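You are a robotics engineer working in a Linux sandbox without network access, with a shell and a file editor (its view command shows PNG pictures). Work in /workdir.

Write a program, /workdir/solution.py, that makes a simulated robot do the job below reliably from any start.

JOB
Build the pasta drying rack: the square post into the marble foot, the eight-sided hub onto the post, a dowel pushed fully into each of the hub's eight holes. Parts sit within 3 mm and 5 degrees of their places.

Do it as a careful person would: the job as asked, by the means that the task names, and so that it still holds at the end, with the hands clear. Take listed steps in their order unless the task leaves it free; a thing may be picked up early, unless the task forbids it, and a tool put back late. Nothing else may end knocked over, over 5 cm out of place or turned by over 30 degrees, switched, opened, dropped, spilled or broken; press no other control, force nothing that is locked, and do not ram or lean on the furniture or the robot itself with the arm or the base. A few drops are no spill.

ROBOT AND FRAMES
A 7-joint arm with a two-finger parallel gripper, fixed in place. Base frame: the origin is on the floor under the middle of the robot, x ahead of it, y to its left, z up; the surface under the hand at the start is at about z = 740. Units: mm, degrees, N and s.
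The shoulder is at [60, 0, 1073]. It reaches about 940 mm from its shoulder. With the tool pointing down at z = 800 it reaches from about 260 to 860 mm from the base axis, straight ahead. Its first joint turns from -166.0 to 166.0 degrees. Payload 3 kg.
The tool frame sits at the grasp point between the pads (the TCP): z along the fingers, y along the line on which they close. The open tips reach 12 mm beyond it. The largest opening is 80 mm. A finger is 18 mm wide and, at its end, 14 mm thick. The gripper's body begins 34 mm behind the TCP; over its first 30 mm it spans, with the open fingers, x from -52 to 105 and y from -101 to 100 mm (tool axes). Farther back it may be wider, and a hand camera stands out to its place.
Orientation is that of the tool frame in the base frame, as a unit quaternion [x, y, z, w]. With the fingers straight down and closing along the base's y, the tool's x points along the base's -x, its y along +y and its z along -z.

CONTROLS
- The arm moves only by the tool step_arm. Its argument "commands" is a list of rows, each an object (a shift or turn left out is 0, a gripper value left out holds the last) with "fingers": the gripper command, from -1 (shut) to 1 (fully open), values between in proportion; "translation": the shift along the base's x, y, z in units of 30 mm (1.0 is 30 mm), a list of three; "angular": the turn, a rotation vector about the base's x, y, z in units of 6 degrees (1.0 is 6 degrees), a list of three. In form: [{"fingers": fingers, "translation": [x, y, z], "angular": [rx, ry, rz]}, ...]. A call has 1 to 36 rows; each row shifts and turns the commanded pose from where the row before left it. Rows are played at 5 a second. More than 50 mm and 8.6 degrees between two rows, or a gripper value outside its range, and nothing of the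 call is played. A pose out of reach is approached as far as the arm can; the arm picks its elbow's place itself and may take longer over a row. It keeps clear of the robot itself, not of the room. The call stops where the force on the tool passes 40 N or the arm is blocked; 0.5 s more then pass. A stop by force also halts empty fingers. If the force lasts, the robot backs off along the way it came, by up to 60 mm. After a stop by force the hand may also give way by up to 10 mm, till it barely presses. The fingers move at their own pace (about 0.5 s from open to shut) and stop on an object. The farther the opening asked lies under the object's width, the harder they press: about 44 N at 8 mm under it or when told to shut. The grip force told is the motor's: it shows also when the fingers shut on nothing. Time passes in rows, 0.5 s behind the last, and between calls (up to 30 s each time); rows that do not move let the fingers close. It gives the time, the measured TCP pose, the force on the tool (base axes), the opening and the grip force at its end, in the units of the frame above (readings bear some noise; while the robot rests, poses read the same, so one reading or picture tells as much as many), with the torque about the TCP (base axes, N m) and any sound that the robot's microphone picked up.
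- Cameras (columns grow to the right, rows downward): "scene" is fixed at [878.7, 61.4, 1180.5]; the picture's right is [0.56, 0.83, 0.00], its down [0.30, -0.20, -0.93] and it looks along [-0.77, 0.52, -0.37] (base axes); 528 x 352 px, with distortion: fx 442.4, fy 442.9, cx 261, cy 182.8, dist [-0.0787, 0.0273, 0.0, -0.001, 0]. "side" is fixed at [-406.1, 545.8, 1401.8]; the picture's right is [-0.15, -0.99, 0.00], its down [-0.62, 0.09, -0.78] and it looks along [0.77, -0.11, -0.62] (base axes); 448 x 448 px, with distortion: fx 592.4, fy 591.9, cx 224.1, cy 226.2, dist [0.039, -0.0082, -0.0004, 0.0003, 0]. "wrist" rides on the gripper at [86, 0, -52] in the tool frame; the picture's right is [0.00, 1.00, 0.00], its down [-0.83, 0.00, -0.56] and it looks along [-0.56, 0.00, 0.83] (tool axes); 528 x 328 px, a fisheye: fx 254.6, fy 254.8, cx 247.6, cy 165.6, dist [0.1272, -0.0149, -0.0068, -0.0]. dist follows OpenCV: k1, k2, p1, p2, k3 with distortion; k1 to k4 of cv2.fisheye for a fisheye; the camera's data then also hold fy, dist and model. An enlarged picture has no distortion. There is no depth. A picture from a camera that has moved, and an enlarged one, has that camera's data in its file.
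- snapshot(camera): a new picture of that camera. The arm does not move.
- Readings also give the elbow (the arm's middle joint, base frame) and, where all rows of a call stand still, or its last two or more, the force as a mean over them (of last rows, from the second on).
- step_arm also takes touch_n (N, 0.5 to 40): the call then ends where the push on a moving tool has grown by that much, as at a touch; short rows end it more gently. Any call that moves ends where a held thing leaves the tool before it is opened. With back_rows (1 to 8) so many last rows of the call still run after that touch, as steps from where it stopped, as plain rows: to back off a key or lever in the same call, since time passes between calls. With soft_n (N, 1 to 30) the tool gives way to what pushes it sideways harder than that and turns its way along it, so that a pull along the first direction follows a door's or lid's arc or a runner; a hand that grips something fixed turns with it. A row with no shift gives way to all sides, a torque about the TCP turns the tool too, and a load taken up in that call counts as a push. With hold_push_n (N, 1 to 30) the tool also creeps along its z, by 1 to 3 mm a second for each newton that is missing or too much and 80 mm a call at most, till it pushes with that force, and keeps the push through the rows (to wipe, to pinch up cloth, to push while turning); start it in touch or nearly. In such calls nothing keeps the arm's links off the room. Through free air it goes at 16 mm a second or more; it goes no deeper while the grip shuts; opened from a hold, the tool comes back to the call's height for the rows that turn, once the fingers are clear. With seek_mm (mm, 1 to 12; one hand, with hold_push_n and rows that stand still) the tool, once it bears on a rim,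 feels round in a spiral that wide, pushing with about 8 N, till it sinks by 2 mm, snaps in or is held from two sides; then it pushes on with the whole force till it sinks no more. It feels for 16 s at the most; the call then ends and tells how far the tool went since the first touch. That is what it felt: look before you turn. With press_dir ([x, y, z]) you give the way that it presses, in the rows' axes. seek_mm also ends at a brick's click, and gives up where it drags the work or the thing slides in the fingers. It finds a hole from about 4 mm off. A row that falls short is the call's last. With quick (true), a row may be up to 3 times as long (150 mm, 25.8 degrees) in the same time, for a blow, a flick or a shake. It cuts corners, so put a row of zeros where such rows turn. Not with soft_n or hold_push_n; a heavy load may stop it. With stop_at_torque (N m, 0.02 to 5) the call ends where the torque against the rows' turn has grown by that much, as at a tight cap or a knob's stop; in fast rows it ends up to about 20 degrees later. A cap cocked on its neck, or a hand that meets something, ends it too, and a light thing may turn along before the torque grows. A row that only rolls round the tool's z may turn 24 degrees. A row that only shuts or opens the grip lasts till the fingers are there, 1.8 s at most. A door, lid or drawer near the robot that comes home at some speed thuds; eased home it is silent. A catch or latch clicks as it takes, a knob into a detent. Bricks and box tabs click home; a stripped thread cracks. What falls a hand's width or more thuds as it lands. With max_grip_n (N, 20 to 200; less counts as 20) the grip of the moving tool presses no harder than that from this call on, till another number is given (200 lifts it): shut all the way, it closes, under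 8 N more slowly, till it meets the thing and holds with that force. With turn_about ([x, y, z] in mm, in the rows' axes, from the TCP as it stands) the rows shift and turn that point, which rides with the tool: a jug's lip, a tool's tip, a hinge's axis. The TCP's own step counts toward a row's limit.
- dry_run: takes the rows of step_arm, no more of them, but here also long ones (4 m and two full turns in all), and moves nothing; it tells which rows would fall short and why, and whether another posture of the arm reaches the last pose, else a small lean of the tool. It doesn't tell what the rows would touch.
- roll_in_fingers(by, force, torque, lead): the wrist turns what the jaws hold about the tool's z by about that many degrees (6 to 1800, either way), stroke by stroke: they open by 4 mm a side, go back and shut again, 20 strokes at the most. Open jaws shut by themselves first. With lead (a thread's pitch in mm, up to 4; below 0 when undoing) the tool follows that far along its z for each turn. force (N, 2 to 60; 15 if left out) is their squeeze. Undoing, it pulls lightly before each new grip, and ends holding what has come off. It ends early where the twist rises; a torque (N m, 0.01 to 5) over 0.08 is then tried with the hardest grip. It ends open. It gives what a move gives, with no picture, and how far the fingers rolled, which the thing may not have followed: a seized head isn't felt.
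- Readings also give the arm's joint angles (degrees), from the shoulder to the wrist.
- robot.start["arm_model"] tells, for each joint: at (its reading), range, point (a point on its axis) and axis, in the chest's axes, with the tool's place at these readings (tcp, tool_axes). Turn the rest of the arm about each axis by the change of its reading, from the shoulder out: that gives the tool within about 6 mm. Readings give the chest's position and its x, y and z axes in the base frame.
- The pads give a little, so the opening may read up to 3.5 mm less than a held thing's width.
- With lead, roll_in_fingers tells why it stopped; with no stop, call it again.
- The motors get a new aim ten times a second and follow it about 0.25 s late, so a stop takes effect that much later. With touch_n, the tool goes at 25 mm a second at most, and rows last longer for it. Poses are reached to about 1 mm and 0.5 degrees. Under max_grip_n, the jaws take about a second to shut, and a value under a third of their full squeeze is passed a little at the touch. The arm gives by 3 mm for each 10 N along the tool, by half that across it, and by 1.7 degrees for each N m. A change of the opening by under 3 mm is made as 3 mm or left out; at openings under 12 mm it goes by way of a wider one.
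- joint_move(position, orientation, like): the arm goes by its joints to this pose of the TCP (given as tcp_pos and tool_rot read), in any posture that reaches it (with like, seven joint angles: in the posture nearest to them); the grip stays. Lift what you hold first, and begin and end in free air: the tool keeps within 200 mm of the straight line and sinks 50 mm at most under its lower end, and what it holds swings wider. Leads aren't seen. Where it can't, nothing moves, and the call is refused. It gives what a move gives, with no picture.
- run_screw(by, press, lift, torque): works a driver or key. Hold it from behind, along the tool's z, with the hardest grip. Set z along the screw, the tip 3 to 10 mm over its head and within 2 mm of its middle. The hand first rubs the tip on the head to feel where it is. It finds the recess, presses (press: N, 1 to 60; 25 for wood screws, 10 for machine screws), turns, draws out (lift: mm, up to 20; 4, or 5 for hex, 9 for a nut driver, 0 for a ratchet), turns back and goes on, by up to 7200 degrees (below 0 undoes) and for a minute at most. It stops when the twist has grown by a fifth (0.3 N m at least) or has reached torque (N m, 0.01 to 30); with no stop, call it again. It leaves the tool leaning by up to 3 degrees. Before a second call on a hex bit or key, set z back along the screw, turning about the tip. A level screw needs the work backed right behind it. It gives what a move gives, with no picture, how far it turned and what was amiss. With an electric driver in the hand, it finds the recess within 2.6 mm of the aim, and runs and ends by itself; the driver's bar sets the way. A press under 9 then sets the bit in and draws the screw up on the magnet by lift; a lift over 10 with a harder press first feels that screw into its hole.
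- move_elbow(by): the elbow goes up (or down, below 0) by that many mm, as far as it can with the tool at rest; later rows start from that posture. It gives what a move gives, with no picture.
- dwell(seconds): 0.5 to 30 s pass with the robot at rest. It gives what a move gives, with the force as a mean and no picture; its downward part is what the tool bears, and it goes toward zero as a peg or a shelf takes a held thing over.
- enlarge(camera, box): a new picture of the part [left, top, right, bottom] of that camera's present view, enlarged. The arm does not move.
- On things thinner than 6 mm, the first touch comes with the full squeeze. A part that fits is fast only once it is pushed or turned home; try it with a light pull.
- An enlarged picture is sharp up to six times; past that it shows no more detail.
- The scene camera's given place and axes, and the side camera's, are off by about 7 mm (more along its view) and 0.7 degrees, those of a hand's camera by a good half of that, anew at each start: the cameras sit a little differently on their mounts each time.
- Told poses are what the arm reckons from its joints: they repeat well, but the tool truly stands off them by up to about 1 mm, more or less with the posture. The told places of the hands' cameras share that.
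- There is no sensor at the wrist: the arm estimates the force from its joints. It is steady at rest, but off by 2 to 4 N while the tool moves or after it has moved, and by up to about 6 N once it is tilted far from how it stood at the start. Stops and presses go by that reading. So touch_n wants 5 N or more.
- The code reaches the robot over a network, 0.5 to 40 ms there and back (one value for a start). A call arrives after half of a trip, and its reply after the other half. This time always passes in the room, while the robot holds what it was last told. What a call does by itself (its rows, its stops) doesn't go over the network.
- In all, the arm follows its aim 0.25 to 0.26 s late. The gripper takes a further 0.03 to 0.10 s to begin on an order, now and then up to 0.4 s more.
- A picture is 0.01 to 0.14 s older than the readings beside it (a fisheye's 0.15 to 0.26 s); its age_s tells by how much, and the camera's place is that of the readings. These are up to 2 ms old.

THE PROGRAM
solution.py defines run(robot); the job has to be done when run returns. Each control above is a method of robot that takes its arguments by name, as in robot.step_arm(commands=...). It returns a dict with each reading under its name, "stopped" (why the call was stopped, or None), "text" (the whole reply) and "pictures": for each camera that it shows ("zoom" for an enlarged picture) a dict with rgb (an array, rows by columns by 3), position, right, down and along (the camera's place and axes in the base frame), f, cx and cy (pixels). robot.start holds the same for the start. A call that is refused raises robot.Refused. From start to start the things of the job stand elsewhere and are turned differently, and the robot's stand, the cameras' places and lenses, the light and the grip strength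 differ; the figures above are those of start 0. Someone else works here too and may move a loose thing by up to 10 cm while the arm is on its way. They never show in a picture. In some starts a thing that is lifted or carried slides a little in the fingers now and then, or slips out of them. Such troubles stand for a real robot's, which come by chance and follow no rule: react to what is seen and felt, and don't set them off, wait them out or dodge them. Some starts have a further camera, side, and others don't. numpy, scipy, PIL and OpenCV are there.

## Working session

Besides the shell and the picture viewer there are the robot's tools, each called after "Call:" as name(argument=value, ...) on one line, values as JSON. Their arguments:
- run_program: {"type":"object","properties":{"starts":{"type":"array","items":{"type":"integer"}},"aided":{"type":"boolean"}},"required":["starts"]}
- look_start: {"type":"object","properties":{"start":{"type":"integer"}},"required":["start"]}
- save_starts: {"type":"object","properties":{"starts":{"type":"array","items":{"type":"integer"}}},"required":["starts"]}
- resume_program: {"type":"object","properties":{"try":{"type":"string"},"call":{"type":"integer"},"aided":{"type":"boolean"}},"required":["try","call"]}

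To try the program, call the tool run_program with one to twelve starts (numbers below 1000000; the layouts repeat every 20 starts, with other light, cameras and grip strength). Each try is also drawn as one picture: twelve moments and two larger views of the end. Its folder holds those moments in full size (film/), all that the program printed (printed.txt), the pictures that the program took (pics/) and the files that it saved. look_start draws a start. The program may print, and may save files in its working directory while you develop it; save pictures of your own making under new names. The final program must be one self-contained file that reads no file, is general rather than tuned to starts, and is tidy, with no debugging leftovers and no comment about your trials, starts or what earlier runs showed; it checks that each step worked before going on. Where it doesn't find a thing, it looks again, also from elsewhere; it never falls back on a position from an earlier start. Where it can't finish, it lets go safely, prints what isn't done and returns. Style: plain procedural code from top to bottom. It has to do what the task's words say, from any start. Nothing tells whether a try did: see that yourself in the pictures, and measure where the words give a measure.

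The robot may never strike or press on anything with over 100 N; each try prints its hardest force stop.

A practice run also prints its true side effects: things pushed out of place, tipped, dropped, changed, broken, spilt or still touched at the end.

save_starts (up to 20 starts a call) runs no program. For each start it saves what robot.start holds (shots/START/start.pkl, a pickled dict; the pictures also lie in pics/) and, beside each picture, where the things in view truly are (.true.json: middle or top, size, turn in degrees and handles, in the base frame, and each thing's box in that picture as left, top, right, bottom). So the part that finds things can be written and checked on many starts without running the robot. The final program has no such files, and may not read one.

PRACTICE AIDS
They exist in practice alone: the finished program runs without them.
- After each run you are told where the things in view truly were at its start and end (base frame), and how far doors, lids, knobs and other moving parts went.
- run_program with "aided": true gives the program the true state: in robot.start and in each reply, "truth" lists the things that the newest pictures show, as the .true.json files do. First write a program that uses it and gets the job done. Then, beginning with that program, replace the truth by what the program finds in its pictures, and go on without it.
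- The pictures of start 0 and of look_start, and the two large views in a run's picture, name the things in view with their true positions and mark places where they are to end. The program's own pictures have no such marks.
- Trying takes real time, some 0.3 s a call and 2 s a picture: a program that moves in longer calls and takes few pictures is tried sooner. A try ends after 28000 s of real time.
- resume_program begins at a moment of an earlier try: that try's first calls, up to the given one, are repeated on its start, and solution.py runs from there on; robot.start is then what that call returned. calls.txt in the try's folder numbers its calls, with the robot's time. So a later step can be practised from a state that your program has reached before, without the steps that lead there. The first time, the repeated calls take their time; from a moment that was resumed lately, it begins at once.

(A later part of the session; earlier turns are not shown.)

```bash
cd /workdir && cat src/10_head.py src/20_arm.py
```

```text
"""Builds the pasta drying rack: the post into the foot, the hub onto the post, eight dowels into the hub.

The hand camera finds every part and measures it by fitting its edges. Poses are 4 x 4 matrices in the
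base frame; lengths are in mm and angles in degrees.
"""
from contextlib import suppress
from copy import copy
from itertools import product
from types import SimpleNamespace

import cv2
import numpy as np
from scipy.optimize import least_squares
from scipy.spatial.transform import Rotation

X, Y, Z = np.eye(3)
TABLE = 740.0

# The parts. Foot and hub have their origin in the middle of their underside; post and dowel have it in
# their middle and lie along their z.
FOOT_RADIUS, MARBLE_TOP, COLLAR_TOP = 80.0, 30.0, 55.0
COLLAR_HALF, SOCKET_HALF, SOCKET_DEPTH = 21.0, 12.2, 49.0
POST_HALF, POST_LENGTH = 12.0, 240.0
HUB_HALF, HUB_UNDERSIDE, HUB_TOP, HUB_SOCKET = 40.0, 28.0, 52.0, 28.0
HOLE_HEIGHT, HOLE_RADIUS, HOLE_DEPTH = 40.0, 6.15, 22.0
KNOB_RADIUS, KNOB_TOP = 13.0, 78.0
DOWEL_RADIUS, DOWEL_LENGTH, DOWEL_ON_REST = 6.0, 160.0, 18.0
POST_TOP = COLLAR_TOP - SOCKET_DEPTH + POST_LENGTH
HUB_ON_POST = POST_TOP - HUB_SOCKET

# The arm: from shoulder to wrist when stretched, and where the wrist lies from the TCP.
ARM_LENGTH, WRIST_BEHIND, WRIST_ASIDE = 719.4, 207.2, 88.0

# The hand as boxes in the tool frame, each by two corners, and one finger from its pad's face.
HAND = np.array([[[-20, -97, -44], [20, 97, -34]], [[-24, -103, -80], [24, 103, -42]],
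                 [[-31, -92, -107], [31, 92, -70]], [[-88, -46, -150], [88, 46, -107]],
                 [[-53, -17, -84], [-30, 17, -46]], [[20, -10, -107], [85, 10, -62]],
                 [[75, -14, -84], [99, 14, -48]], [[99, -14, -78], [111, 14, -56]]], float)
FINGER = np.array([[[-9, 0, -10], [9, 14, 12]], [[-10, 9, -22], [10, 20, -6]], [[-11, 13, -35], [11, 27, -22]]], float)

# With the TCP this high above the table, the hand swings clear over the finished rack.
FREE_HEIGHT = 400.0

# With the foot farther than this from the shoulder, the hub's far holes are out of reach.
FOOT_REACH = 744.0


class Trouble(Exception):
    """A step that can't be finished."""


class NoWay(Trouble):
    """A place that the arm can't get to."""


# ---------------------------------------------------------------- geometry

def unit(v):
    v = np.asarray(v, float)
    return v / np.maximum(np.linalg.norm(v, axis=-1, keepdims=True), 1e-12)


def level(v):
    """The level direction of a vector."""
    return unit([v[0], v[1], 0.0])


def heading(angle):
    return np.array([np.cos(np.radians(angle)), np.sin(np.radians(angle)), 0.0])


def azimuth(v):
    return np.degrees(np.arctan2(v[1], v[0]))


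def wrap(angle, period=360.0):
    return (angle + period / 2) % period - period / 2


def angle_between(a, b):
    return np.degrees(np.arccos(np.clip(unit(a) @ unit(b), -1, 1)))


def turn(rotvec):
    return Rotation.from_rotvec(np.array(rotvec, float), degrees=True).as_matrix()


def rotvec(R):
    return Rotation.from_matrix(R).as_rotvec(degrees=True)


def axes(z, x):
    """The rotation with this z axis, and an x axis as near to the given one as can be."""
    z = unit(z)
    x = unit(x - z * (x @ z))
    return np.column_stack([x, np.cross(z, x), z])


def pose(p=(0, 0, 0), R=None):
    T = np.eye(4)
    T[:3, 3] = p
    if R is not None:
        T[:3, :3] = R
    return T


def upright(p, yaw):
    return pose(p, turn(Z * yaw))


def inverse(T):
    return pose(-T[:3, :3].T @ T[:3, 3], T[:3, :3].T)


def place(T, points):
    return np.asarray(points, float) @ T[:3, :3].T + T[:3, 3]


def shifted(T, d):
    return pose(T[:3, 3] + d, T[:3, :3])


def turned(T, by, about):
    R = turn(by)
    return pose(about + R @ (T[:3, 3] - about), R @ T[:3, :3])


def difference(A, B):
    """The shift and the turn that lead from pose A to pose B."""
    return B[:3, 3] - A[:3, 3], rotvec(B[:3, :3] @ A[:3, :3].T)


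def blend(A, B, t):
    d, w = difference(A, B)
    return pose(A[:3, 3] + t * d, turn(t * w) @ A[:3, :3])


def distance_to_segment(points, a, b):
    t = np.clip((points - a) @ (b - a) / max((b - a) @ (b - a), 1e-9), 0, 1)
    return np.linalg.norm(points - a - t[..., None] * (b - a), axis=-1)


def ends(T, length):
    return place(T, [-Z * length / 2, Z * length / 2])


def apart(A, B):
    return np.linalg.norm(A[:3, 3] - B[:3, 3])


def ends_apart(A, B, length=DOWEL_LENGTH):
    """How far the ends of a bar at pose A lie from those at pose B, whichever way round."""
    return min(np.linalg.norm(ends(A, length) - ends(B, length)[::way], axis=1).max() for way in (1, -1))


def backed(T, distance):
    return T @ pose(-Z * distance)


def in_socket(foot, quarter=0):
    """The pose of the post standing in the foot; its z points down."""
    return foot @ pose(Z * (POST_TOP - POST_LENGTH / 2), axes(-Z, heading(90 * quarter)))


def on_post(post, quarter=0):
    """The pose of the hub sitting on the standing post."""
    return upright(ends(post, POST_LENGTH)[0] - Z * HUB_SOCKET, azimuth(post[:3, 0]) + 90 * quarter)


def tipped_hub(spot, tilt, side):
    """The pose of a hub that lies over this spot of the table on a lower edge, with its knob toward the side."""
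    R = turn(Z * side) @ turn(Y * tilt)
    return pose(spot - (R @ Z * HOLE_HEIGHT) * [1, 1, 0] - (R @ [HUB_HALF, 0, HUB_UNDERSIDE]) * Z, R)


def in_hole(hub, hole, depth=HOLE_DEPTH, roll=0.0):
    """The pose of a dowel that is so deep in this hole; its z points outward, and its x up but for the roll."""
    out = heading(45 * hole)
    return hub @ pose(Z * HOLE_HEIGHT + out * (HUB_HALF - depth + DOWEL_LENGTH / 2), axes(out, Z) @ turn(Z * roll))


def mouth_of(hub, hole):
    return place(hub, Z * HOLE_HEIGHT + heading(45 * hole) * HUB_HALF)


def depth_in(hub, hole, dowel):
    return HUB_HALF - place(inverse(hub) @ dowel, -Z * DOWEL_LENGTH / 2) @ heading(45 * hole)


# ---------------------------------------------------------------- the arm's joints

def chain(arm, joints):
    """The tool's pose at these joint angles, with a point on each joint's axis and that axis."""
    T, points, directions = np.eye(4), [], []
    for point, axis, change in zip(arm.points, arm.axes, np.radians(joints - arm.zero)):
        points.append(T[:3, :3] @ point + T[:3, 3])
        directions.append(T[:3, :3] @ axis)
        R = cv2.Rodrigues(axis * change)[0]
        T = T @ pose(point - R @ point, R)
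    return T @ arm.tool, np.array(points), np.array(directions)


def toward_robot(arm, T):
    return level(arm.points[0] - T[:3, 3])


def distance_out(arm, T):
    return np.linalg.norm((T[:3, 3] - arm.points[0])[:2])


def stretch_left(arm, T):
    """By how much the arm could still be stretched at this pose."""
    to_shoulder = arm.points[0] - place(T, -Z * WRIST_BEHIND)
    along = to_shoulder @ T[:3, 2]
    return ARM_LENGTH - np.hypot(np.linalg.norm(to_shoulder - along * T[:3, 2]) - WRIST_ASIDE, along)


def joint_room(arm, joints):
    return np.minimum(joints - arm.range[:, 0], arm.range[:, 1] - joints).min()


def solve(arm, T, seed):
    """Joint angles near the seed that reach the pose with the elbow up, or None."""
    if stretch_left(arm, T) < 0:
        return None
    joints = np.array(seed, float)
    low, high = arm.range[:, 0] + 3, arm.range[:, 1] - 3
    low[3] = max(low[3], 28)
    for count in range(40):
        now, points, directions = chain(arm, joints)
        d, w = difference(now, T)
        if count > 5 and np.linalg.norm(d) < 0.5 and np.linalg.norm(w) < 0.2:
            return joints
        J = np.vstack([np.cross(directions, now[:3, 3] - points).T / 300, directions.T])
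        wish = np.maximum(low + 15 - joints, 0) - np.maximum(joints - high + 15, 0)
        wish[2] -= 0.2 * joints[2]
        free = np.ones(7)
        for _ in range(2):
            pinv = (J * free).T @ np.linalg.inv(J * free @ J.T + 3e-4 * np.eye(6))
            step = pinv @ np.r_[np.degrees(d / 300), w] + (count < 5) * (np.eye(7) - pinv @ J) @ (wish * free)
            free = free * ((joints > low) | (step > 0)) * ((joints < high) | (step < 0))
        joints = np.clip(joints + step * min(1, 20 / max(abs(step).max(), 1e-9)), low, high)
    return None


def postures(arm, T):
    """The different postures that reach the pose."""
    side = azimuth(place(T, -Z * WRIST_BEHIND) - arm.points[0])
    found = []
    for wrist in (0,) if T[2, 2] < -0.6 else (0, 75, -75, 135, -135):
        seed = np.array([side, 20, 0, 100, wrist, 55, 0.0])
        now = chain(arm, seed)[0]
        aligned = turn(unit(np.cross(now[:3, 2], T[:3, 2])) * angle_between(now[:3, 2], T[:3, 2])) @ now[:3, 0]
        for roll in -azimuth(T[:3, :3].T @ aligned) + np.array([0, -360, 360]):
            if arm.range[6, 0] - 45 < roll < arm.range[6, 1] + 45:
                joints = solve(arm, T, np.r_[seed[:6], roll])
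                if joints is not None and all(abs(joints - other).max() > 25 for other in found):
                    found.append(joints)
    return found


# ---------------------------------------------------------------- moving

def connect(robot):
    """All that the program keeps in mind about the robot."""
    start, model = robot.start, robot.start["arm_model"]
    chest = pose(start["chest position"], np.array(start["chest axes"]).T)
    arm = SimpleNamespace(
        robot=robot, zero=np.array(model["at"]), range=np.array(model["range"]),
        points=place(chest, model["point"]), axes=unit(np.array(model["axis"]) @ chest[:3, :3].T),
        tool=chest @ pose(model["tcp"], axes(model["tool_axes"][2], np.array(model["tool_axes"][0]))),
        lens=make_view(start["pictures"]["wrist"]), mount_error=np.eye(4), calibrated=False, load=None)
    note(arm, start)
    arm.aim = arm.tcp
    arm.mount = inverse(arm.tcp) @ arm.lens.told
    return arm


def note(arm, reply):
    """Takes in a call's readings. Gives why the call was stopped, or None."""
    arm.tcp = pose(reply["tcp_pos"], Rotation.from_quat(reply["tool_rot"]).as_matrix())
    arm.joints = np.array(reply["joint angles"])
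    arm.force = np.array(reply.get("mean force") or reply["wrist_force"])
    arm.opening = reply["opening"]
    if reply.get("stopped"):
        arm.aim = arm.tcp
    if arm.load and arm.opening < arm.load.part.width - 5:
        lost, arm.load, arm.aim = arm.load, None, arm.tcp
        raise Trouble(f"the {lost.part.name} slipped out of the fingers")
    return reply.get("stopped")


def straight(A, B, step=40.0):
    d, w = difference(A, B)
    count = int(max(1, np.ceil(np.linalg.norm(d) / step), np.ceil(np.linalg.norm(w) / min(8.0, step / 2))))
    return [blend(A, B, (i + 1) / count) for i in range(count)]


def glide(arm, T, step=30.0, **options):
    """Moves straight to the pose, by step mm a row, and comes to rest. Gives why it was stopped, or None."""
    path = straight(arm.aim, T, step) + [T, T]
    for first in range(0, len(path), 36):
        rows = []
        for P in path[first:first + 36]:
            d, w = difference(arm.aim, P)
            rows.append({"translation": (d / 30).round(7).tolist(), "angular": (w / 6).round(7).tolist()})
            arm.aim = P
        stopped = note(arm, arm.robot.step_arm(commands=rows, **options))
        if stopped:
            return stopped
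    return None


def move(arm, T, step=30.0, **options):
    """Glides through free air, and checks that the hand gets there."""
    stopped = glide(arm, T, step, **options)
    if stopped:
        raise Trouble(f"the hand was stopped on its way ({stopped})")
    if apart(arm.tcp, T) > 8:
        arm.aim = arm.tcp
        raise NoWay("the hand didn't get where it should")


def steer(arm, wanted, step=3.0):
    """Goes through poses that lie close together, taking half of the miss at each off on the way to the next."""
    was = arm.aim
    for T in wanted:
        move(arm, T @ inverse(was) @ blend(arm.aim, was @ inverse(arm.tcp) @ arm.aim, 0.5), step)
        was = T


def jump(arm, T, joints, halvings=2):
    """Goes by the joints to a pose in free air; if that is refused, by way of the posture halfway there."""
    try:
        reply = arm.robot.joint_move(
            position=T[:3, 3].tolist(), orientation=Rotation.from_matrix(T[:3, :3]).as_quat().tolist(),
            like=joints.tolist())
    except arm.robot.Refused as refusal:
        if not halvings:
            raise NoWay(f"the arm can't swing there ({refusal})")
        halfway = (arm.joints + joints) / 2
        via = chain(arm, halfway)[0]
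        jump(arm, shifted(via, Z * max(T[2, 3] - via[2, 3], 0)), halfway, halvings - 1)
        return jump(arm, T, joints, halvings - 1)
    stopped = note(arm, reply)
    arm.aim = arm.tcp
    if stopped:
        raise Trouble(f"the arm was stopped on its way ({stopped})")


def press_down(arm, force, rows, goal=None):
    """Presses down with the force (N) for so many rows. In the first two the hand turns and shifts to the goal."""
    d, w = difference(arm.tcp, arm.tcp if goal is None else goal)
    half = {"translation": (d * [1, 1, 0] / 60).tolist(), "angular": (w / 12).tolist()}
    note(arm, arm.robot.step_arm(commands=[half] * 2 + [{}] * (rows - 2), hold_push_n=float(np.clip(force, 1, 30)),
                                 press_dir=[0, 0, -1]))
    arm.aim = arm.tcp


def ease_off(arm, free):
    """Raises the hand's aim till the upward force is back near the free one (N)."""
    for _ in range(8):
        if arm.force[2] - free < 3:
            break
        glide(arm, shifted(arm.aim, Z * np.clip(0.3 * (arm.force[2] - free), 1.5, 6)), 3)
    arm.aim = arm.tcp


def set_fingers(arm, opening):
    held, arm.load = arm.load, None
    note(arm, arm.robot.step_arm(commands=[{"fingers": opening / 40 - 1}, {}, {}]))
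    if held:
        arm.aim = arm.tcp


# ---------------------------------------------------------------- the hand camera

def finger_boxes(opening):
    finger = FINGER + Y * opening / 2
    return np.sort(np.concatenate([finger, finger * [1, -1, 1]]), axis=1)


def from_hand(arm, view, tcp):
    """The view as the camera has it with the hand at this pose, past the fingers and what they hold."""
    view = copy(view)
    view.tcp, view.camera = tcp, tcp @ arm.mount @ arm.mount_error
    view.boxes = finger_boxes(arm.opening) + [[-1, 0, -1], [1, 0, 1]]
    if arm.load:
        view.beads = beads_at(arm.load.part, tcp @ arm.load.held) + [0, 0, 0, 1.5]
    return view


def hand_view(arm, picture):
    view = make_view(picture)
    return from_hand(arm, view, view.told @ inverse(arm.mount))


def wide_view(arm):
    return hand_view(arm, arm.robot.snapshot(camera="wrist")["pictures"]["wrist"])


def close_view(arm, points, border):
    """An enlarged picture of these points with a border (mm) round them, or None if they are out of view."""
    lens = from_hand(arm, arm.lens, arm.tcp)
    pixels = project(lens, points)
    pad = border * lens.focal[0] / np.linalg.norm(points - lens.camera[:3, 3], axis=1)[:, None]
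    wide = np.linalg.norm((pixels - lens.centre) / lens.focal, axis=1) < 0.95
    if not (wide & in_picture(lens, pixels, 0)).any():
        return None
    low, high = (pixels - pad)[wide].min(0), (pixels + pad)[wide].max(0)
    middle, half = (low + high) / 2, np.maximum((high - low) / 2, 20)
    box = np.r_[np.maximum(middle - half, 0), np.minimum(middle + half, lens.size)]
    picture = arm.robot.enlarge(camera="wrist", box=[int(round(b)) for b in box])["pictures"]["zoom"]
    return hand_view(arm, picture)


def looking_at(arm, spot, R, distance, raised=0.0):
    """The pose with rotation R at which the camera has the spot before it, so many degrees above its axis."""
    ray = R @ arm.mount[:3, :3] @ turn(X * raised) @ Z
    return pose(spot - ray * distance - R @ arm.mount[:3, 3], R)


def hanging(camera_side, tilt=0.0, roll=0.0):
    """The hand pointing down with its camera on the given side; tilt turns the fingers away from the camera."""
    return axes(-Z, heading(camera_side)) @ turn(-Y * tilt) @ turn(X * roll)
```

```bash
cd /workdir && cat src/70_dowels.py
```

```text
# ---------------------------------------------------------------- the dowels

# The ways to hold a dowel, the best first, as its pitch in the hand and the length from its tip to the pads.
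# Those round 180 degrees turn the hand about; the last ones lean the wrist over the hub and so reach the far holes.
DOWEL_HOLDS = ((-8, 54), (0, 54), (188, 54), (8, 54), (180, 54), (14, 70), (173, 54), (20, 77), (26, 85))

# Holds farther back, for a dowel that has room for the fingers only there, and how far a dowel is pushed to make room.
LONG_HOLDS = [(pitch, length) for length in (80, 106, 130, 150) for pitch in (180, 166)]
NUDGE = 28.0

# A dowel that has come this deep is past the rim of its hole. It may jam there, so it is never pulled out again.
ENTERED = 12.0

# By this angle a dowel that is fully in droops in the play of its hole.
DROOP = 2.3


def dowel_in_hand(pitch, length, depth=6.0):
    return bar_in_hand(pitch, DOWEL_LENGTH / 2 - length, depth)


def plan_insertion(arm, scene, hole, held, margin=2.0):
    """The best way to fill the hole from this hold, if its merit is finite.

    It tells the hand's roll about the dowel, the pose from which to look at the hub first, and the posture for that.
    """
    best = SimpleNamespace(merit=-np.inf)
    for roll, side in product((0, 12, -12, 24, -24), (58, -58)):
        near, home = (in_hole(scene.hub, hole, depth, roll) for depth in (-12, HOLE_DEPTH + 5))
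        across, up = near[:3, :3] @ [75, side, 0], near[:3, 0] * 45
        near, home = near @ inverse(held), home @ inverse(held)
        look = pose(place(scene.hub, Z * HOLE_HEIGHT) + across, near[:3, :3])
        if (best.merit < 20 - 0.3 * abs(roll) and across[2] > 55
                and hand_clearance(home, DOWEL.opening, None, obstacles(scene), scene.table) > margin):
            joints, merit = best_posture(arm, scene, [look, shifted(near, up), near, home], DOWEL.opening)
            if merit - 0.3 * abs(roll) > best.merit:
                best = SimpleNamespace(roll=roll, look=look, joints=joints, merit=merit - 0.3 * abs(roll))
    return best


def open_holes(scene):
    """The empty holes. Those that face the loose dowels come last, since their dowels will be in the hand's way."""
    return sorted((hole for hole in range(8) if hole not in scene.filled),
                  key=lambda hole: -min([apart(in_hole(scene.hub, hole), T) for T in scene.loose] + [np.inf]))


def worth_trying(scene, plan, leeway):
    """Whether a grip is untried, and not much farther than the dowel from the foot, where the room is free."""
    return (all(apart(plan.grip, T) > 10 for T in scene.tried)
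            and apart(plan.grip, scene.foot) - apart(plan.bar, scene.foot) < leeway)


def plan_dowel_grip(arm, scene, dowel, hold, leeway):
    """The best grip that gives this hold on the dowel, or None."""
    beads, plans = obstacles(scene, dowel), []
    for sign, lean, depth in product((1, -1), (12, 8, 4, 0, -8), (6, 8, 10)):
        plan = bar_grip(arm, dowel, sign, lean, dowel_in_hand(*hold, depth))
        gap = hand_clearance(plan.grip, DOWEL.opening, None, beads, scene.table)
        if gap > 0.5 and worth_trying(scene, plan, leeway):
            plans.append((3 * min(gap, 3) + 0.3 * lean - depth - 0.1 * apart(plan.grip, scene.foot), plan))
    for _, plan in sorted(plans, key=lambda item: -item[0]):
        if can_follow(arm, scene, DOWEL, plan):
            return plan
    return None


def plan_dowel(arm, scene, dowels, leeway):
    """The grip for the first of these dowels that can be taken, with the hole that it is meant for, or None."""
    for holds in (DOWEL_HOLDS, LONG_HOLDS):
        grips = {}
        for hole in open_holes(scene):
            merits = {hold: min(plan_insertion(arm, scene, hole, dowel_in_hand(*hold)).merit, 14) - rank
                      for rank, hold in enumerate(holds) if grips.get(hold, True)}
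            for hold in sorted((hold for hold in merits if merits[hold] > -np.inf), key=lambda hold: -merits[hold]):
                grips[hold] = next(filter(None, (plan_dowel_grip(arm, scene, T, hold, leeway) for T in dowels)), None)
                if grips[hold]:
                    grips[hold].hole = hole
                    return grips[hold]
    return None


def plan_nudge(arm, scene, dowels, leeway):
    """The way to push one of these dowels lengthwise with shut fingers, to free its neighbour's end, or None."""
    for lean, pitch, run_up, dowel, sign, side in product((0, 8, -8), (0, -14), (4, 12), dowels, (1, -1), (8, -8)):
        plan = bar_grip(arm, dowel, sign, lean, shifted(dowel_in_hand(pitch, -9 - run_up, 14), Y * side))
        plan.hole, plan.run_up, plan.along = None, run_up, sign * dowel[:3, 2]
        pushed = shifted(plan.grip, plan.along * (run_up + NUDGE))
        gap = hand_clearance(pushed, 0, None, obstacles(scene, dowel), scene.table)
        if gap > 2 and worth_trying(scene, plan, leeway) and can_follow(arm, scene, DOWEL, plan):
            return plan
    return None


def nudge(arm, plan, start):
    """Pushes a dowel lengthwise from the start pose. Gives the shift that the dowel has made."""
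    move(arm, backed(start, HOVER), 12)
    set_fingers(arm, 0)
    steer(arm, [backed(start, HOVER - 3), backed(start, HOVER - 6)])
    if not glide(arm, arm.aim @ pose(Z * (HOVER - 6)), 4, touch_n=8):
        glide(arm, shifted(arm.aim, plan.along * (plan.run_up + NUDGE)), 3, touch_n=8)
    pushed = max(difference(start, arm.tcp)[0] @ plan.along - plan.run_up, 0)
    move(arm, shifted(backed(arm.aim, HOVER), -3 * plan.along), 10)
    return plan.along * pushed


def plan_next_dowel(arm, scene):
    """Plans for the dowels that have left their places first, and for those that they crowd, then for the others.

    The farthest goes first, and none that lies under another.
    """
    def gap(T, others):
        return distance_to_segment(beads_of((DOWEL, S) for S in others)[:, :2], *ends(T, DOWEL_LENGTH)[:, :2]).min()

    dowels = sorted(scene.loose, key=lambda T: -distance_out(arm, T))
    strays = [T for T in dowels if all(ends_apart(T, first) > 8 for first in scene.first_places)]
    crowd = strays + [T for T in dowels if 9 < gap(T, strays) < 28]
    for group, leeway in product((crowd, [T for T in dowels if gap(T, strays) >= 28]), (30, DOWEL_LENGTH)):
        jammed = [T for T in group if gap(T, [S for S in dowels if S is not T]) < 28]
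        plan = group and (plan_dowel(arm, scene, group, leeway) or plan_nudge(arm, scene, jammed, leeway))
        if plan:
            return plan
    raise Trouble("no dowel can be gripped so as to reach an empty hole")


def pick_dowel(arm, scene):
    """Picks up a dowel. Gives the hole that it is meant for."""
    for _ in range(8):
        plan = plan_next_dowel(arm, scene)
        dowel = close_in(arm, scene, DOWEL, plan)
        others = [T for T in scene.loose if T is not plan.bar]
        scene.loose = others + [dowel]
        grip = dowel @ inverse(plan.bar) @ plan.grip
        if ends_apart(dowel, plan.bar) > 5:
            continue
        scene.tried.append(grip)
        if plan.hole is None:
            scene.loose[-1] = shifted(dowel, nudge(arm, plan, grip))
            continue
        grasp(arm, DOWEL, grip, plan.held)
        scene.loose, scene.tried = others, []
        move(arm, shifted(arm.aim, Z * 40), 8)
        rise(arm, scene)
        return plan.hole
    raise Trouble("the dowels don't lie as they seem to")


def look_at_held_dowel(arm):
    """Measures the held dowel. Seen from behind, its tip's distance is unsure, so a slide counts only in part."""
    before = arm.load.held
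    look_at_held_bar(arm)
    held = arm.load.held
    ray = unit(ends(held, DOWEL_LENGTH)[0] - (arm.mount @ arm.mount_error)[:3, 3])
    slide = (inverse(held) - inverse(before))[2, 3]
    if ray @ held[:3, 2] < -0.8:
        arm.load.held = shifted(held, (slide - np.clip(slide / 4, -1.5, 1.5)) * ray / (ray @ held[:3, 2]))


def push_in(arm, scene, hole, limit):
    """Pushes the held dowel along the hole bit by bit, till the rack pushes back. Tells whether it is in.

    The rack tips at little more than the limit (N), so the force is read at rest after each bit.
    """
    def depth():
        return depth_in(scene.hub, hole, arm.tcp @ arm.load.held)

    out = in_hole(scene.hub, hole)[:3, 2]
    forces = [arm.force @ out]
    while len(forces) < 16 and depth() < HOLE_DEPTH + 8:
        stopped = glide(arm, shifted(arm.aim, -out * 3.0), 1.5)
        forces.append(arm.force @ out)
        free = np.median(forces[:-2] or forces[:1])
        resisted = forces[-1] - free > 1.5 * limit or min(forces[-2:]) - free > limit
        if stopped or (resisted and not ENTERED < depth() < HOLE_DEPTH + 2.5):
            break
    return depth() > ENTERED


def release_dowel(arm, scene, hole, back=1.0):
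    up = (arm.tcp @ arm.load.held)[:3, 0]
    move(arm, shifted(arm.aim, in_hole(scene.hub, hole)[:3, 2] * back), 1)
    scene.filled[hole] = in_hole(np.eye(4), hole)
    set_fingers(arm, DOWEL.opening + 4)
    move(arm, shifted(arm.aim, up * 60), 12)


def insert_dowel(arm, scene, first_choice):
    """Pushes the held dowel into a hole. If it meets the rim, it aims a little higher, lower or aside."""
    for hole in sorted(open_holes(scene), key=lambda hole: hole != first_choice):
        plan = plan_insertion(arm, scene, hole, arm.load.held, -2.0)
        if plan.merit > -np.inf:
            break
    else:
        raise Trouble("no hole can be reached in this grip")

    def hand_at(gap, offset):
        return in_hole(scene.hub, hole, -gap, plan.roll) @ pose(offset) @ inverse(arm.load.held)

    for offset in (X, 3 * X, 1.5 * (X + Y), 1.5 * (X - Y), -X):
        travel(arm, scene, plan.look, plan.joints)
        scene.hub = measure(arm, HUB, scene.hub, spokes(scene))
        move(arm, hand_at(12, 55 * X), 20)
        move(arm, hand_at(12, offset), 5, touch_n=8)
        look_at_held_dowel(arm)
        move(arm, hand_at(9, offset), 3)
        steer(arm, [hand_at(gap, offset) for gap in (6.5, 4, 2)], 1.25)
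        if push_in(arm, scene, hole, 3.0):
            return release_dowel(arm, scene, hole)
        move(arm, hand_at(12, offset), 3)
        move(arm, hand_at(12, 55 * X), 15)
    raise Trouble("the dowel doesn't go into its hole")


def drooping(hub, hole, angle):
    home = in_hole(hub, hole)
    return turned(home, -home[:3, 1] * angle, mouth_of(hub, hole))


def grasp_spoke(arm, scene, hole, dowel):
    """Takes hold of the dowel in this hole as if it had the given pose. Tells whether the hand could get there."""
    set_fingers(arm, DOWEL.opening + 4)
    for hold in DOWEL_HOLDS:
        held = dowel_in_hand(*hold, 2.0)
        grip = dowel @ inverse(held)
        path = [shifted(grip, Z * 65), grip, in_hole(scene.hub, hole, HOLE_DEPTH + 5) @ inverse(held)]
        joints, merit = best_posture(arm, scene, path, arm.opening, but=scene.hub @ scene.filled[hole])
        if merit > 0:
            travel(arm, scene, path[0], joints)
            grasp(arm, DOWEL, grip, held)
            return True
    return False


def push_home(arm, scene, hole):
    """Takes hold of a dowel that isn't fully in its hole, turns it to the hole's axis and pushes it again."""
    dowel, out = scene.hub @ scene.filled[hole], in_hole(scene.hub, hole)[:3, 2]
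    if grasp_spoke(arm, scene, hole, dowel):
        by = unit(np.cross(dowel[:3, 2], out)) * angle_between(dowel[:3, 2], out)
        glide(arm, turned(arm.aim, by, mouth_of(scene.hub, hole)), 2)
        push_in(arm, scene, hole, 3.5)
        release_dowel(arm, scene, hole)


def line_up(arm, scene, hole):
    """Swings a dowel that points aside back to its line, by shutting the fingers on that line."""
    if grasp_spoke(arm, scene, hole, drooping(scene.hub, hole, DROOP)):
        release_dowel(arm, scene, hole, 0.0)


def fit_spoke(views, hub, hole):
    """Like fit_bar, for a dowel in this hole. The less of it is in, the more it droops; in doubt it droops little."""
    mouth, fits = mouth_of(hub, hole), []
    for droop in (DROOP, 5, 8, 11):
        swings = [turned(drooping(hub, hole, droop), Z * angle, mouth) for angle in np.arange(-3, 3.1, 0.5)]
        T = best_shift(views[0], spoke_edges, swings, np.zeros((1, 3)), 1.0)
        fits.append(fit_bar(views, SPOKE, T, (1, 1, 3), (1, 1, 0.01), (-2, 20), place(inverse(T), mouth)))
        if fits[-1][1] > 0.8:
            break
    return max(fits, key=lambda result: result[1] + 0.6 * result[0][2, 2])


def inspect_rack(arm, scene):
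    """Looks down on the rack from two places, and notes which holes have a dowel and how it sits."""
    looks = []
    for _ in lookouts(arm, scene, scene.hub[:3, 3], scene.hub[2, 3]):
        hub = locate(screened(view_of(arm, HUB, scene.hub, 20), beads_of(spokes(scene))), HUB, scene.hub, 12)
        if hub is not None:
            scene.hub = hub
            looks.append([screened(view_of(arm, DOWEL, in_hole(hub, k), 25), beads_at(HUB, hub)) for k in range(8)])
        if len(looks) == 2:
            break
    else:
        raise Trouble("the rack can't be seen from above")
    for hole, views in enumerate(zip(*looks)):
        views = [view for view in views
                 if view is not None and len(expected_edges(view, spoke_edges, in_hole(scene.hub, hole))[0]) > 50]
        if views:
            T, quality, end_seen = fit_spoke(views, scene.hub, hole)
            if quality < 0.4:
                scene.filled.pop(hole, None)
            elif quality > 0.62 and end_seen:
                scene.filled[hole] = inverse(scene.hub) @ T


def gauge_spokes(arm, scene):
    """Measures closely where each dowel's outer end is, by looking straight down on the hub and on that end."""
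    def look_down(spot):
        nearer = (blend(pose(spot), pose(knob), share)[:3, 3] for share in (0, 0.25, 0.5))
        return visit(arm, scene, [looking_at(arm, point, R, 220) for point in nearer])

    R = hanging(azimuth(-toward_robot(arm, scene.hub)) - 30, -34)
    knob, dowels = place(scene.hub, Z * HUB_TOP), {hole: scene.hub @ T for hole, T in scene.filled.items()}
    if not look_down(knob):
        raise Trouble("there is no room to look at the hub")
    scene.hub = measure(arm, HUB, scene.hub)
    for hole, T in sorted(dowels.items()):
        end = ends(T, DOWEL_LENGTH)[1:]
        view = close_view(arm, end, 40) if look_down(end[0]) else None
        if view is not None:
            slid, quality, end_seen = fit_bar([view], SPOKE, T, (1, 2, 3), 0.01, (-12, 12))
            T = slid if end_seen and quality > 0.6 else T
        scene.filled[hole] = inverse(scene.hub) @ T


def short_holes(scene, tolerance):
    """The holes whose dowels lack more than the tolerance (mm) of being fully in."""
    return [hole for hole, T in scene.filled.items() if depth_in(np.eye(4), hole, T) < HOLE_DEPTH - tolerance]



def askew_holes(scene, tolerance):
    """The holes whose dowels have their outer end more than the tolerance (mm) to one side."""
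    return [hole for hole, T in scene.filled.items()
            if abs(ends(T, DOWEL_LENGTH)[1] @ heading(45 * hole + 90)) > tolerance]
```

```bash
cd /workdir && cat tmp/chk042.py; python3 tmp/chk042.py; ls runs/042_start121 runs/042_start121/film | head -60
```

```text
import numpy as np
R={
117:((320,556,997,129),[(383,480,995),(311,458,995),(418,546,995),(396,618,995),(244,493,996),(329,654,996),(223,567,995),(258,632,995)]),
118:((353,680,997,-139),[(345,582,996),(417,605,995),(451,672,996),(279,616,995),(428,744,995),(360,778,995),(255,688,996),(289,754,996)]),
119:((413,609,997,-138),[(407,511,996),(478,535,995),(339,544,995),(511,603,996),(486,673,996),(315,615,995),(418,707,995),(347,682,995)]),
120:((235,617,997,51),[(312,556,995),(173,541,995),(333,628,995),(296,694,996),(246,520,995),(138,607,995),(224,715,996),(159,678,996)]),
122:((277,652,997,36),[(262,555,996),(336,573,995),(374,637,995),(198,594,995),(357,709,995),(292,749,995),(180,667,995),(219,730,996)]),
123:((260,627,997,126),[(318,547,995),(245,530,995),(357,612,995),(181,569,995),(339,685,996),(275,724,995),(163,641,995),(202,706,996)]),
124:((303,599,997,-31),[(328,504,996),(388,549,995),(253,515,995),(398,624,995),(354,683,995),(208,575,995),(278,694,995),(219,650,995)]),
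125:((268,630,997,134),[(337,559,995),(266,532,995),(367,629,995),(197,562,995),(340,698,996),(270,728,995),(170,632,995),(201,701,996)]),
126:((370,541,997,-140),[(361,443,996),(433,466,995),(468,533,995),(294,479,995),(445,604,995),(379,639,995),(272,550,995),(307,616,995)]),
127:((318,624,997,-51),[(308,526,996),(380,548,995),(416,614,995),(242,563,995),(395,685,995),(221,634,995),(329,722,996),(256,700,995)]),
128:((324,493,997,-37),[(338,395,996),(402,434,995),(264,414,995),(421,507,995),(382,571,995),(227,479,995),(310,590,995),(245,551,995)]),
}
for s,(h,ds) in R.items():
    ds=np.array(ds,float); d=ds[:,:2]-h[:2]; r=np.hypot(*d.T); a=np.degrees(np.arctan2(d[:,1],d[:,0]))-h[3]
    k=np.round(a/45); da=a-45*k
    print(s,'holes',len(set(k%8)),'r %.1f..%.1f'%(r.min(),r.max()),'side',(r*np.radians(da)).round(1))
117 holes 8 r 97.6..98.7 side [ 1.1  1.3  0.3  0.4  1.1  1.3 -0.8  0.4]
118 holes 8 r 97.8..98.6 side [-1.1 -0.9 -1.1 -0.2 -0.9 -0.1 -1.1 -0.2]
119 holes 8 r 97.1..98.5 side [-0.9 -1.2 -1.2 -0.9 -1.3 -0.9  0.1  0.2]
120 holes 8 r 97.5..98.6 side [ 1.1 -0.4  0.7  1.1  0.8 -0.2  0.7  0.4]
122 holes 8 r 97.2..98.6 side [ 0.4  1.3  0.4  0.5 -0.9  0.4  0.4  1.1]
123 holes 8 r 98.0..98.8 side [-0.1  0.4  0.4  0.5  0.5  0.4  1.3  0.5]
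124 holes 8 r 97.8..98.6 side [ 1.3  0.9  0.4  1.3 -0.5  0.3  1.3 -0.5]
125 holes 8 r 97.6..99.0 side [ 0.3 -0.3  0.7 -0.4 -1.1 -0.3 -0.3 -1.1]
126 holes 8 r 97.9..98.4 side [-0.4  0.1  0.6 -1.4  0.1 -0.4 -0.4  0.1]
127 holes 8 r 97.5..98.6 side [ 0.3  0.4  0.3 -0.4 -1.1  0.2 -0.7  0.4]
128 holes 8 r 97.2..99.2 side [ 0.2 -0.2 -0.4  0.4  0.6  0.4  0.4  1.2]
runs/042_start121:
calls.txt
film
film.png
pics
printed.txt
solution.py

runs/042_start121/film:
00_0s.png
01_38s.png
02_74s.png
03_110s.png
04_154s.png
05_215s.png
06_300s.png
07_418s.png
08_580s.png
09_679s.png
10_794s.png
11_885s.png
```

```bash
cd /workdir && cat src/45_grip.py src/80_run.py
```

```text
# ---------------------------------------------------------------- gripping

HOVER = 36.0


def bar_in_hand(pitch, offset, depth):
    """A bar between the pads, so deep beyond the TCP, with its z pitched from the tool's x toward the tool's z."""
    along = turn(-Y * pitch) @ X
    return pose(Z * depth + along * offset, axes(along, -Z))


def bar_grip(arm, bar, sign, lean, held):
    """A grip on a lying bar, with the hand leaning toward the robot, and the low way to it from that side."""
    inward = level(np.cross(bar[:3, 2], Z))
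    inward *= 1 if inward @ toward_robot(arm, bar) > 0 else -1
    grip = pose(bar[:3, 3], axes(sign * bar[:3, 2], Z + inward * np.tan(np.radians(lean)))) @ inverse(held)
    path = [shifted(backed(grip, HOVER), inward * 80 + Z * 35), backed(grip, HOVER), grip]
    return SimpleNamespace(bar=bar, held=held, grip=grip, inward=inward, path=path, joints=None)


def can_follow(arm, scene, part, plan):
    """Whether the arm can get to a grip on a bar. Notes the posture for it in the plan."""
    plan.joints, plan.merit = best_posture(arm, scene, plan.path, part.opening, but=plan.bar)
    return plan.joints is not None and way_up(
        arm, scene, plan.path[0], plan.joints, part.opening, None, plan.inward)[2] > 4


def close_in(arm, scene, part, plan):
    """Brings the hand over a bar, and measures the bar from two places on the way."""
    set_fingers(arm, part.opening)
    travel(arm, scene, plan.path[0], plan.joints, plan.inward)
    first = view_of(arm, part, plan.bar, 20)
    T, quality, end_seen = fit_lying_bar(first, part, plan.bar, 9)
    if quality < part.least:
        T, quality, end_seen = fit_lying_bar(first, part, plan.bar, 24)
    if quality > 0.4:
        move(arm, plan.path[1], 5, touch_n=9)
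        second = view_of(arm, part, T, 16)
        T = along_ray(first, second, part, T, T[:3, 3], sorted(range(-21, 22, 3), key=abs))
        T, quality, end_seen = fit_bar([first, second], part, T, 4, (3, 3, part.turn_sd[2]), (-24, 24))
    if quality < part.least or not end_seen:
        raise Trouble(f"the {part.name} isn't where it was")
    return T


def grasp(arm, part, grip, held):
    """Goes down onto a part, shuts the fingers and checks the grip. held is its pose in the tool frame."""
    move(arm, backed(grip, HOVER), 12)
    steer(arm, [backed(grip, HOVER - 3), backed(grip, HOVER - 6)])
    touched = glide(arm, arm.aim @ pose(Z * (HOVER - 6)), 4, touch_n=8)
    if touched and apart(arm.tcp, grip) > 4:
        move(arm, backed(arm.aim, HOVER), 8)
        raise Trouble(f"the hand met something on its way to the {part.name}")
    set_fingers(arm, 0)
    if not -2.5 < arm.opening - part.width < 1.2:
        set_fingers(arm, part.opening)
        move(arm, backed(arm.aim, HOVER), 8)
        raise Trouble(f"the fingers didn't get hold of the {part.name}")
    miss = inverse(arm.tcp) @ grip
    held = pose(miss[:3, 3] * [1, 0, 1], turn(rotvec(miss[:3, :3]) * Y)) @ held
    arm.load = SimpleNamespace(part=part, held=held, roll=0.0, taken_at=arm.tcp, failures=0)


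def load_views(arm, groups, border):
    """An enlarged picture of each group of points on what the hand holds."""
    views = [close_view(arm, place(arm.tcp @ arm.load.held, points), border) for points in groups]
    views = [from_hand(arm, view, arm.tcp) for view in views if view is not None]
    if not views:
        raise Trouble(f"the {arm.load.part.name} can't be seen in the hand")
    for view in views:
        view.beads = view.beads[:0]
    return views


def update_load(arm, T, quality):
    if quality < 0.5:
        raise Trouble(f"the {arm.load.part.name} can't be made out in the hand")
    arm.load.held = inverse(arm.tcp) @ T


def look_at_held_bar(arm):
    """Measures how a bar lies between the pads, which leave it free to slide and swing in their plane."""
    def merit(result):
        T, quality, end_seen = result
        return quality + 0.15 * end_seen - 0.007 * abs((inverse(before) @ T)[2, 3])

    part = arm.load.part
    for _ in range(3):
        before, gripped = arm.tcp @ arm.load.held, Z * inverse(arm.load.held)[2, 3]
        views = load_views(arm, [np.linspace(gripped, end[:3], 12) for end in part.beads[[0, -1]]], part.width / 2 + 6)
        swings = [turned(before, arm.tcp[:3, 1] * by, place(before, gripped)) for by in (0, 3, -3, 6, -6, 10, -10)]
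        fits = [fit_bar(views, part, T, (4, 0.5, 4), (0.5, 4, part.turn_sd[2]), (-15, 15), gripped) for T in swings]
        T, quality, _ = max(fits, key=merit)
        update_load(arm, T, quality)
        if angle_between(before[:3, 2], T[:3, 2]) < 2.5:
            break


def seat(arm, home, depth, look):
    """Lowers the held part into a square fit of this depth and presses it home. Tells whether it went in.

    Where the part meets the rim, it is twisted under a light push till it sinks, and the farther the more often it
    has failed. If it doesn't sink, it is lifted, measured again by look, and tried a little to the side.
    """
    def hand_at(gap, twist=0.0):
        aimed = turned(shifted(home, home[:3, :3] @ offset + Z * (depth + gap)), Z * twist, home[:3, 3])
        return aimed @ inverse(arm.load.held)

    def sunk():
        return depth - (arm.tcp @ arm.load.held - home)[2, 3]

    step = 1.5 * (1 + arm.load.failures)
    twists = np.copysign(step, arm.load.roll) * np.r_[-1, -2, -1:max(2, abs(arm.load.roll) / step) + 1]
    for offset in sorted(level_grid(5, 2.5), key=np.linalg.norm)[:13]:
        look(arm)
        move(arm, hand_at(13), 5)
        steer(arm, [hand_at(10), hand_at(7), hand_at(4)])
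        free = arm.force[2]
        glide(arm, shifted(arm.aim, -Z * (depth + 6)), 2.5, touch_n=12)
        entered = min(sunk(), 3) + 4
        for twist in twists:
            if sunk() < entered:
                press_down(arm, free + 8, 3, hand_at(0, twist))
        if sunk() >= entered:
            press_down(arm, free + 15, 20)
            if sunk() < 0.9 * depth:
                press_down(arm, free + 24, 20)
            if sunk() > 0.6 * depth:
                ease_off(arm, free)
                return True
        glide(arm, shifted(arm.aim, Z * (sunk() + 16)), 3)
    return False


def put_back(arm, scene):
    """Lays what the hand holds down where it was taken from."""
    spot, part = arm.load.taken_at, arm.load.part
    joints, _ = best_posture(arm, scene, [shifted(spot, Z * 40)], arm.opening)
    if joints is None:
        raise Trouble("there is no way back")
    travel(arm, scene, shifted(spot, Z * 40), joints)
    glide(arm, spot, 3, touch_n=6)
    set_fingers(arm, part.opening)
    move(arm, backed(arm.aim, HOVER), 10)


# ---------------------------------------------------------------- the job

def first_guess(robot):
    """Where the work is likely to be: where the room's camera looks."""
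    camera = robot.start["pictures"]["scene"]
    eye, along = np.array(camera["position"]), np.array(camera["along"])
    return eye + along * np.clip((TABLE + 120 - eye[2]) / min(along[2], -0.1), 300, 1500)


def survey(arm, scene):
    """Finds where the parts are and how far the rack is built."""
    spot = first_guess(arm.robot) if scene.foot is None else scene.foot[:3, 3]
    holds = arm.load.part if arm.load else None
    if scene.hub_on:
        found = search(arm, scene, HUB, spot, scene.table + HUB_ON_POST, 1, [scene.hub])
        if found:
            was = azimuth(scene.hub[:3, 0])
            scene.hub = upright(found[0][:3, 3], was + wrap(azimuth(found[0][:3, 0]) - was, 45))
            scene.foot = upright(np.r_[scene.hub[:2, 3], scene.table], azimuth(scene.hub[:3, 0]))
            inspect_rack(arm, scene)
        else:
            scene.hub, scene.hub_on, scene.filled = find(arm, scene, HUB, spot), False, {}
    if scene.post_stands and not scene.hub_on:
        found = search(arm, scene, STAND, spot, scene.table, 1, [scene.foot])
        if found:
            scene.foot = found[0]
        else:
            scene.post, scene.post_stands = find(arm, scene, POST, spot), False
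    if scene.post_stands:
        scene.post = in_socket(scene.foot)
    elif arm.calibrated and not holds:
        # A fallen post may hide the foot, which is measured again anyway before it gets the post.
        scene.foot = (search(arm, scene, FOOT, spot, scene.table, 1, [scene.foot]) + [scene.foot])[0]
    else:
        scene.foot = find(arm, scene, FOOT, spot, scene.foot)
        if not arm.calibrated:
            calibrate(arm, scene)
            scene.first_foot = scene.foot
    spot = scene.foot[:3, 3]
    if not scene.post_stands and holds is not POST:
        scene.post = find(arm, scene, POST, spot, scene.post)
    if not scene.hub_on and holds is not HUB:
        scene.hub = find(arm, scene, HUB, spot, scene.hub)
        scene.first_hub = scene.hub if scene.first_hub is None else scene.first_hub
    if len(scene.filled) < 8 and not holds:
        scene.loose = search(arm, scene, DOWEL, spot, scene.table, 8 - len(scene.filled), scene.loose)
        scene.first_places = scene.first_places or list(scene.loose)


def build(arm, scene):
    """Goes on with the job from where it stands."""
    if not scene.post_stands:
        if not arm.load:
            pick_post(arm, scene)
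        stand_post(arm, scene)
    if not scene.hub_on:
        if not arm.load:
            if angle_between(scene.hub[:3, 2], Z) > 30:
                right_hub(arm, scene)
            pick_hub(arm, scene)
        mount_hub(arm, scene)
    while len(scene.filled) < 8:
        if not arm.load and not scene.loose:
            raise Trouble("a dowel is missing")
        insert_dowel(arm, scene, None if arm.load else pick_dowel(arm, scene))
    for rounds_left in (3, 2, 1, 0):
        inspect_rack(arm, scene)
        if len(scene.filled) < 8:
            raise Trouble("a dowel is out of its hole")
        gauge_spokes(arm, scene)
        short, askew = short_holes(scene, 1.2), askew_holes(scene, 2.0)
        if not (short or askew) or not rounds_left:
            return
        for hole in short:
            push_home(arm, scene, hole)
        for hole in askew:
            line_up(arm, scene, hole)


def let_go(arm, scene):
    """Lays down what the hand holds and takes the hand clear."""
    try:
        if arm.load:
            put_back(arm, scene)
        rise(arm, scene)
    except Trouble as trouble:
        print(f"Couldn't get clear: {trouble}.")


def run(robot):
    arm = connect(robot)
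    scene = SimpleNamespace(table=TABLE, foot=None, post=None, hub=None, loose=[], filled={}, tried=[],
                            first_foot=None, first_hub=None, first_places=[], post_stands=False, hub_on=False)
    setbacks = [0] * 11
    while max(setbacks) < 6:
        try:
            survey(arm, scene)
            build(arm, scene)
            break
        except Trouble as trouble:
            print(f"Trouble: {trouble}.")
        setbacks[scene.post_stands + scene.hub_on + len(scene.filled)] += 1
        if arm.load:
            arm.load.failures += 1
            if arm.load.failures > 2:
                let_go(arm, scene)
    let_go(arm, scene)

    short = short_holes(scene, 3.0)
    undone = [text for text, left in (
        ("the post isn't in the foot", not scene.post_stands), ("the hub isn't on the post", not scene.hub_on),
        (f"no dowel in {8 - len(scene.filled)} of the holes", len(scene.filled) < 8),
        (f"{len(short)} of the dowels may not be fully in", short),
        ("what is built couldn't be checked at the end", max(setbacks) == 6)) if left]
    print("Not done: " + "; ".join(undone) + "." if undone else "The rack is built.")
```

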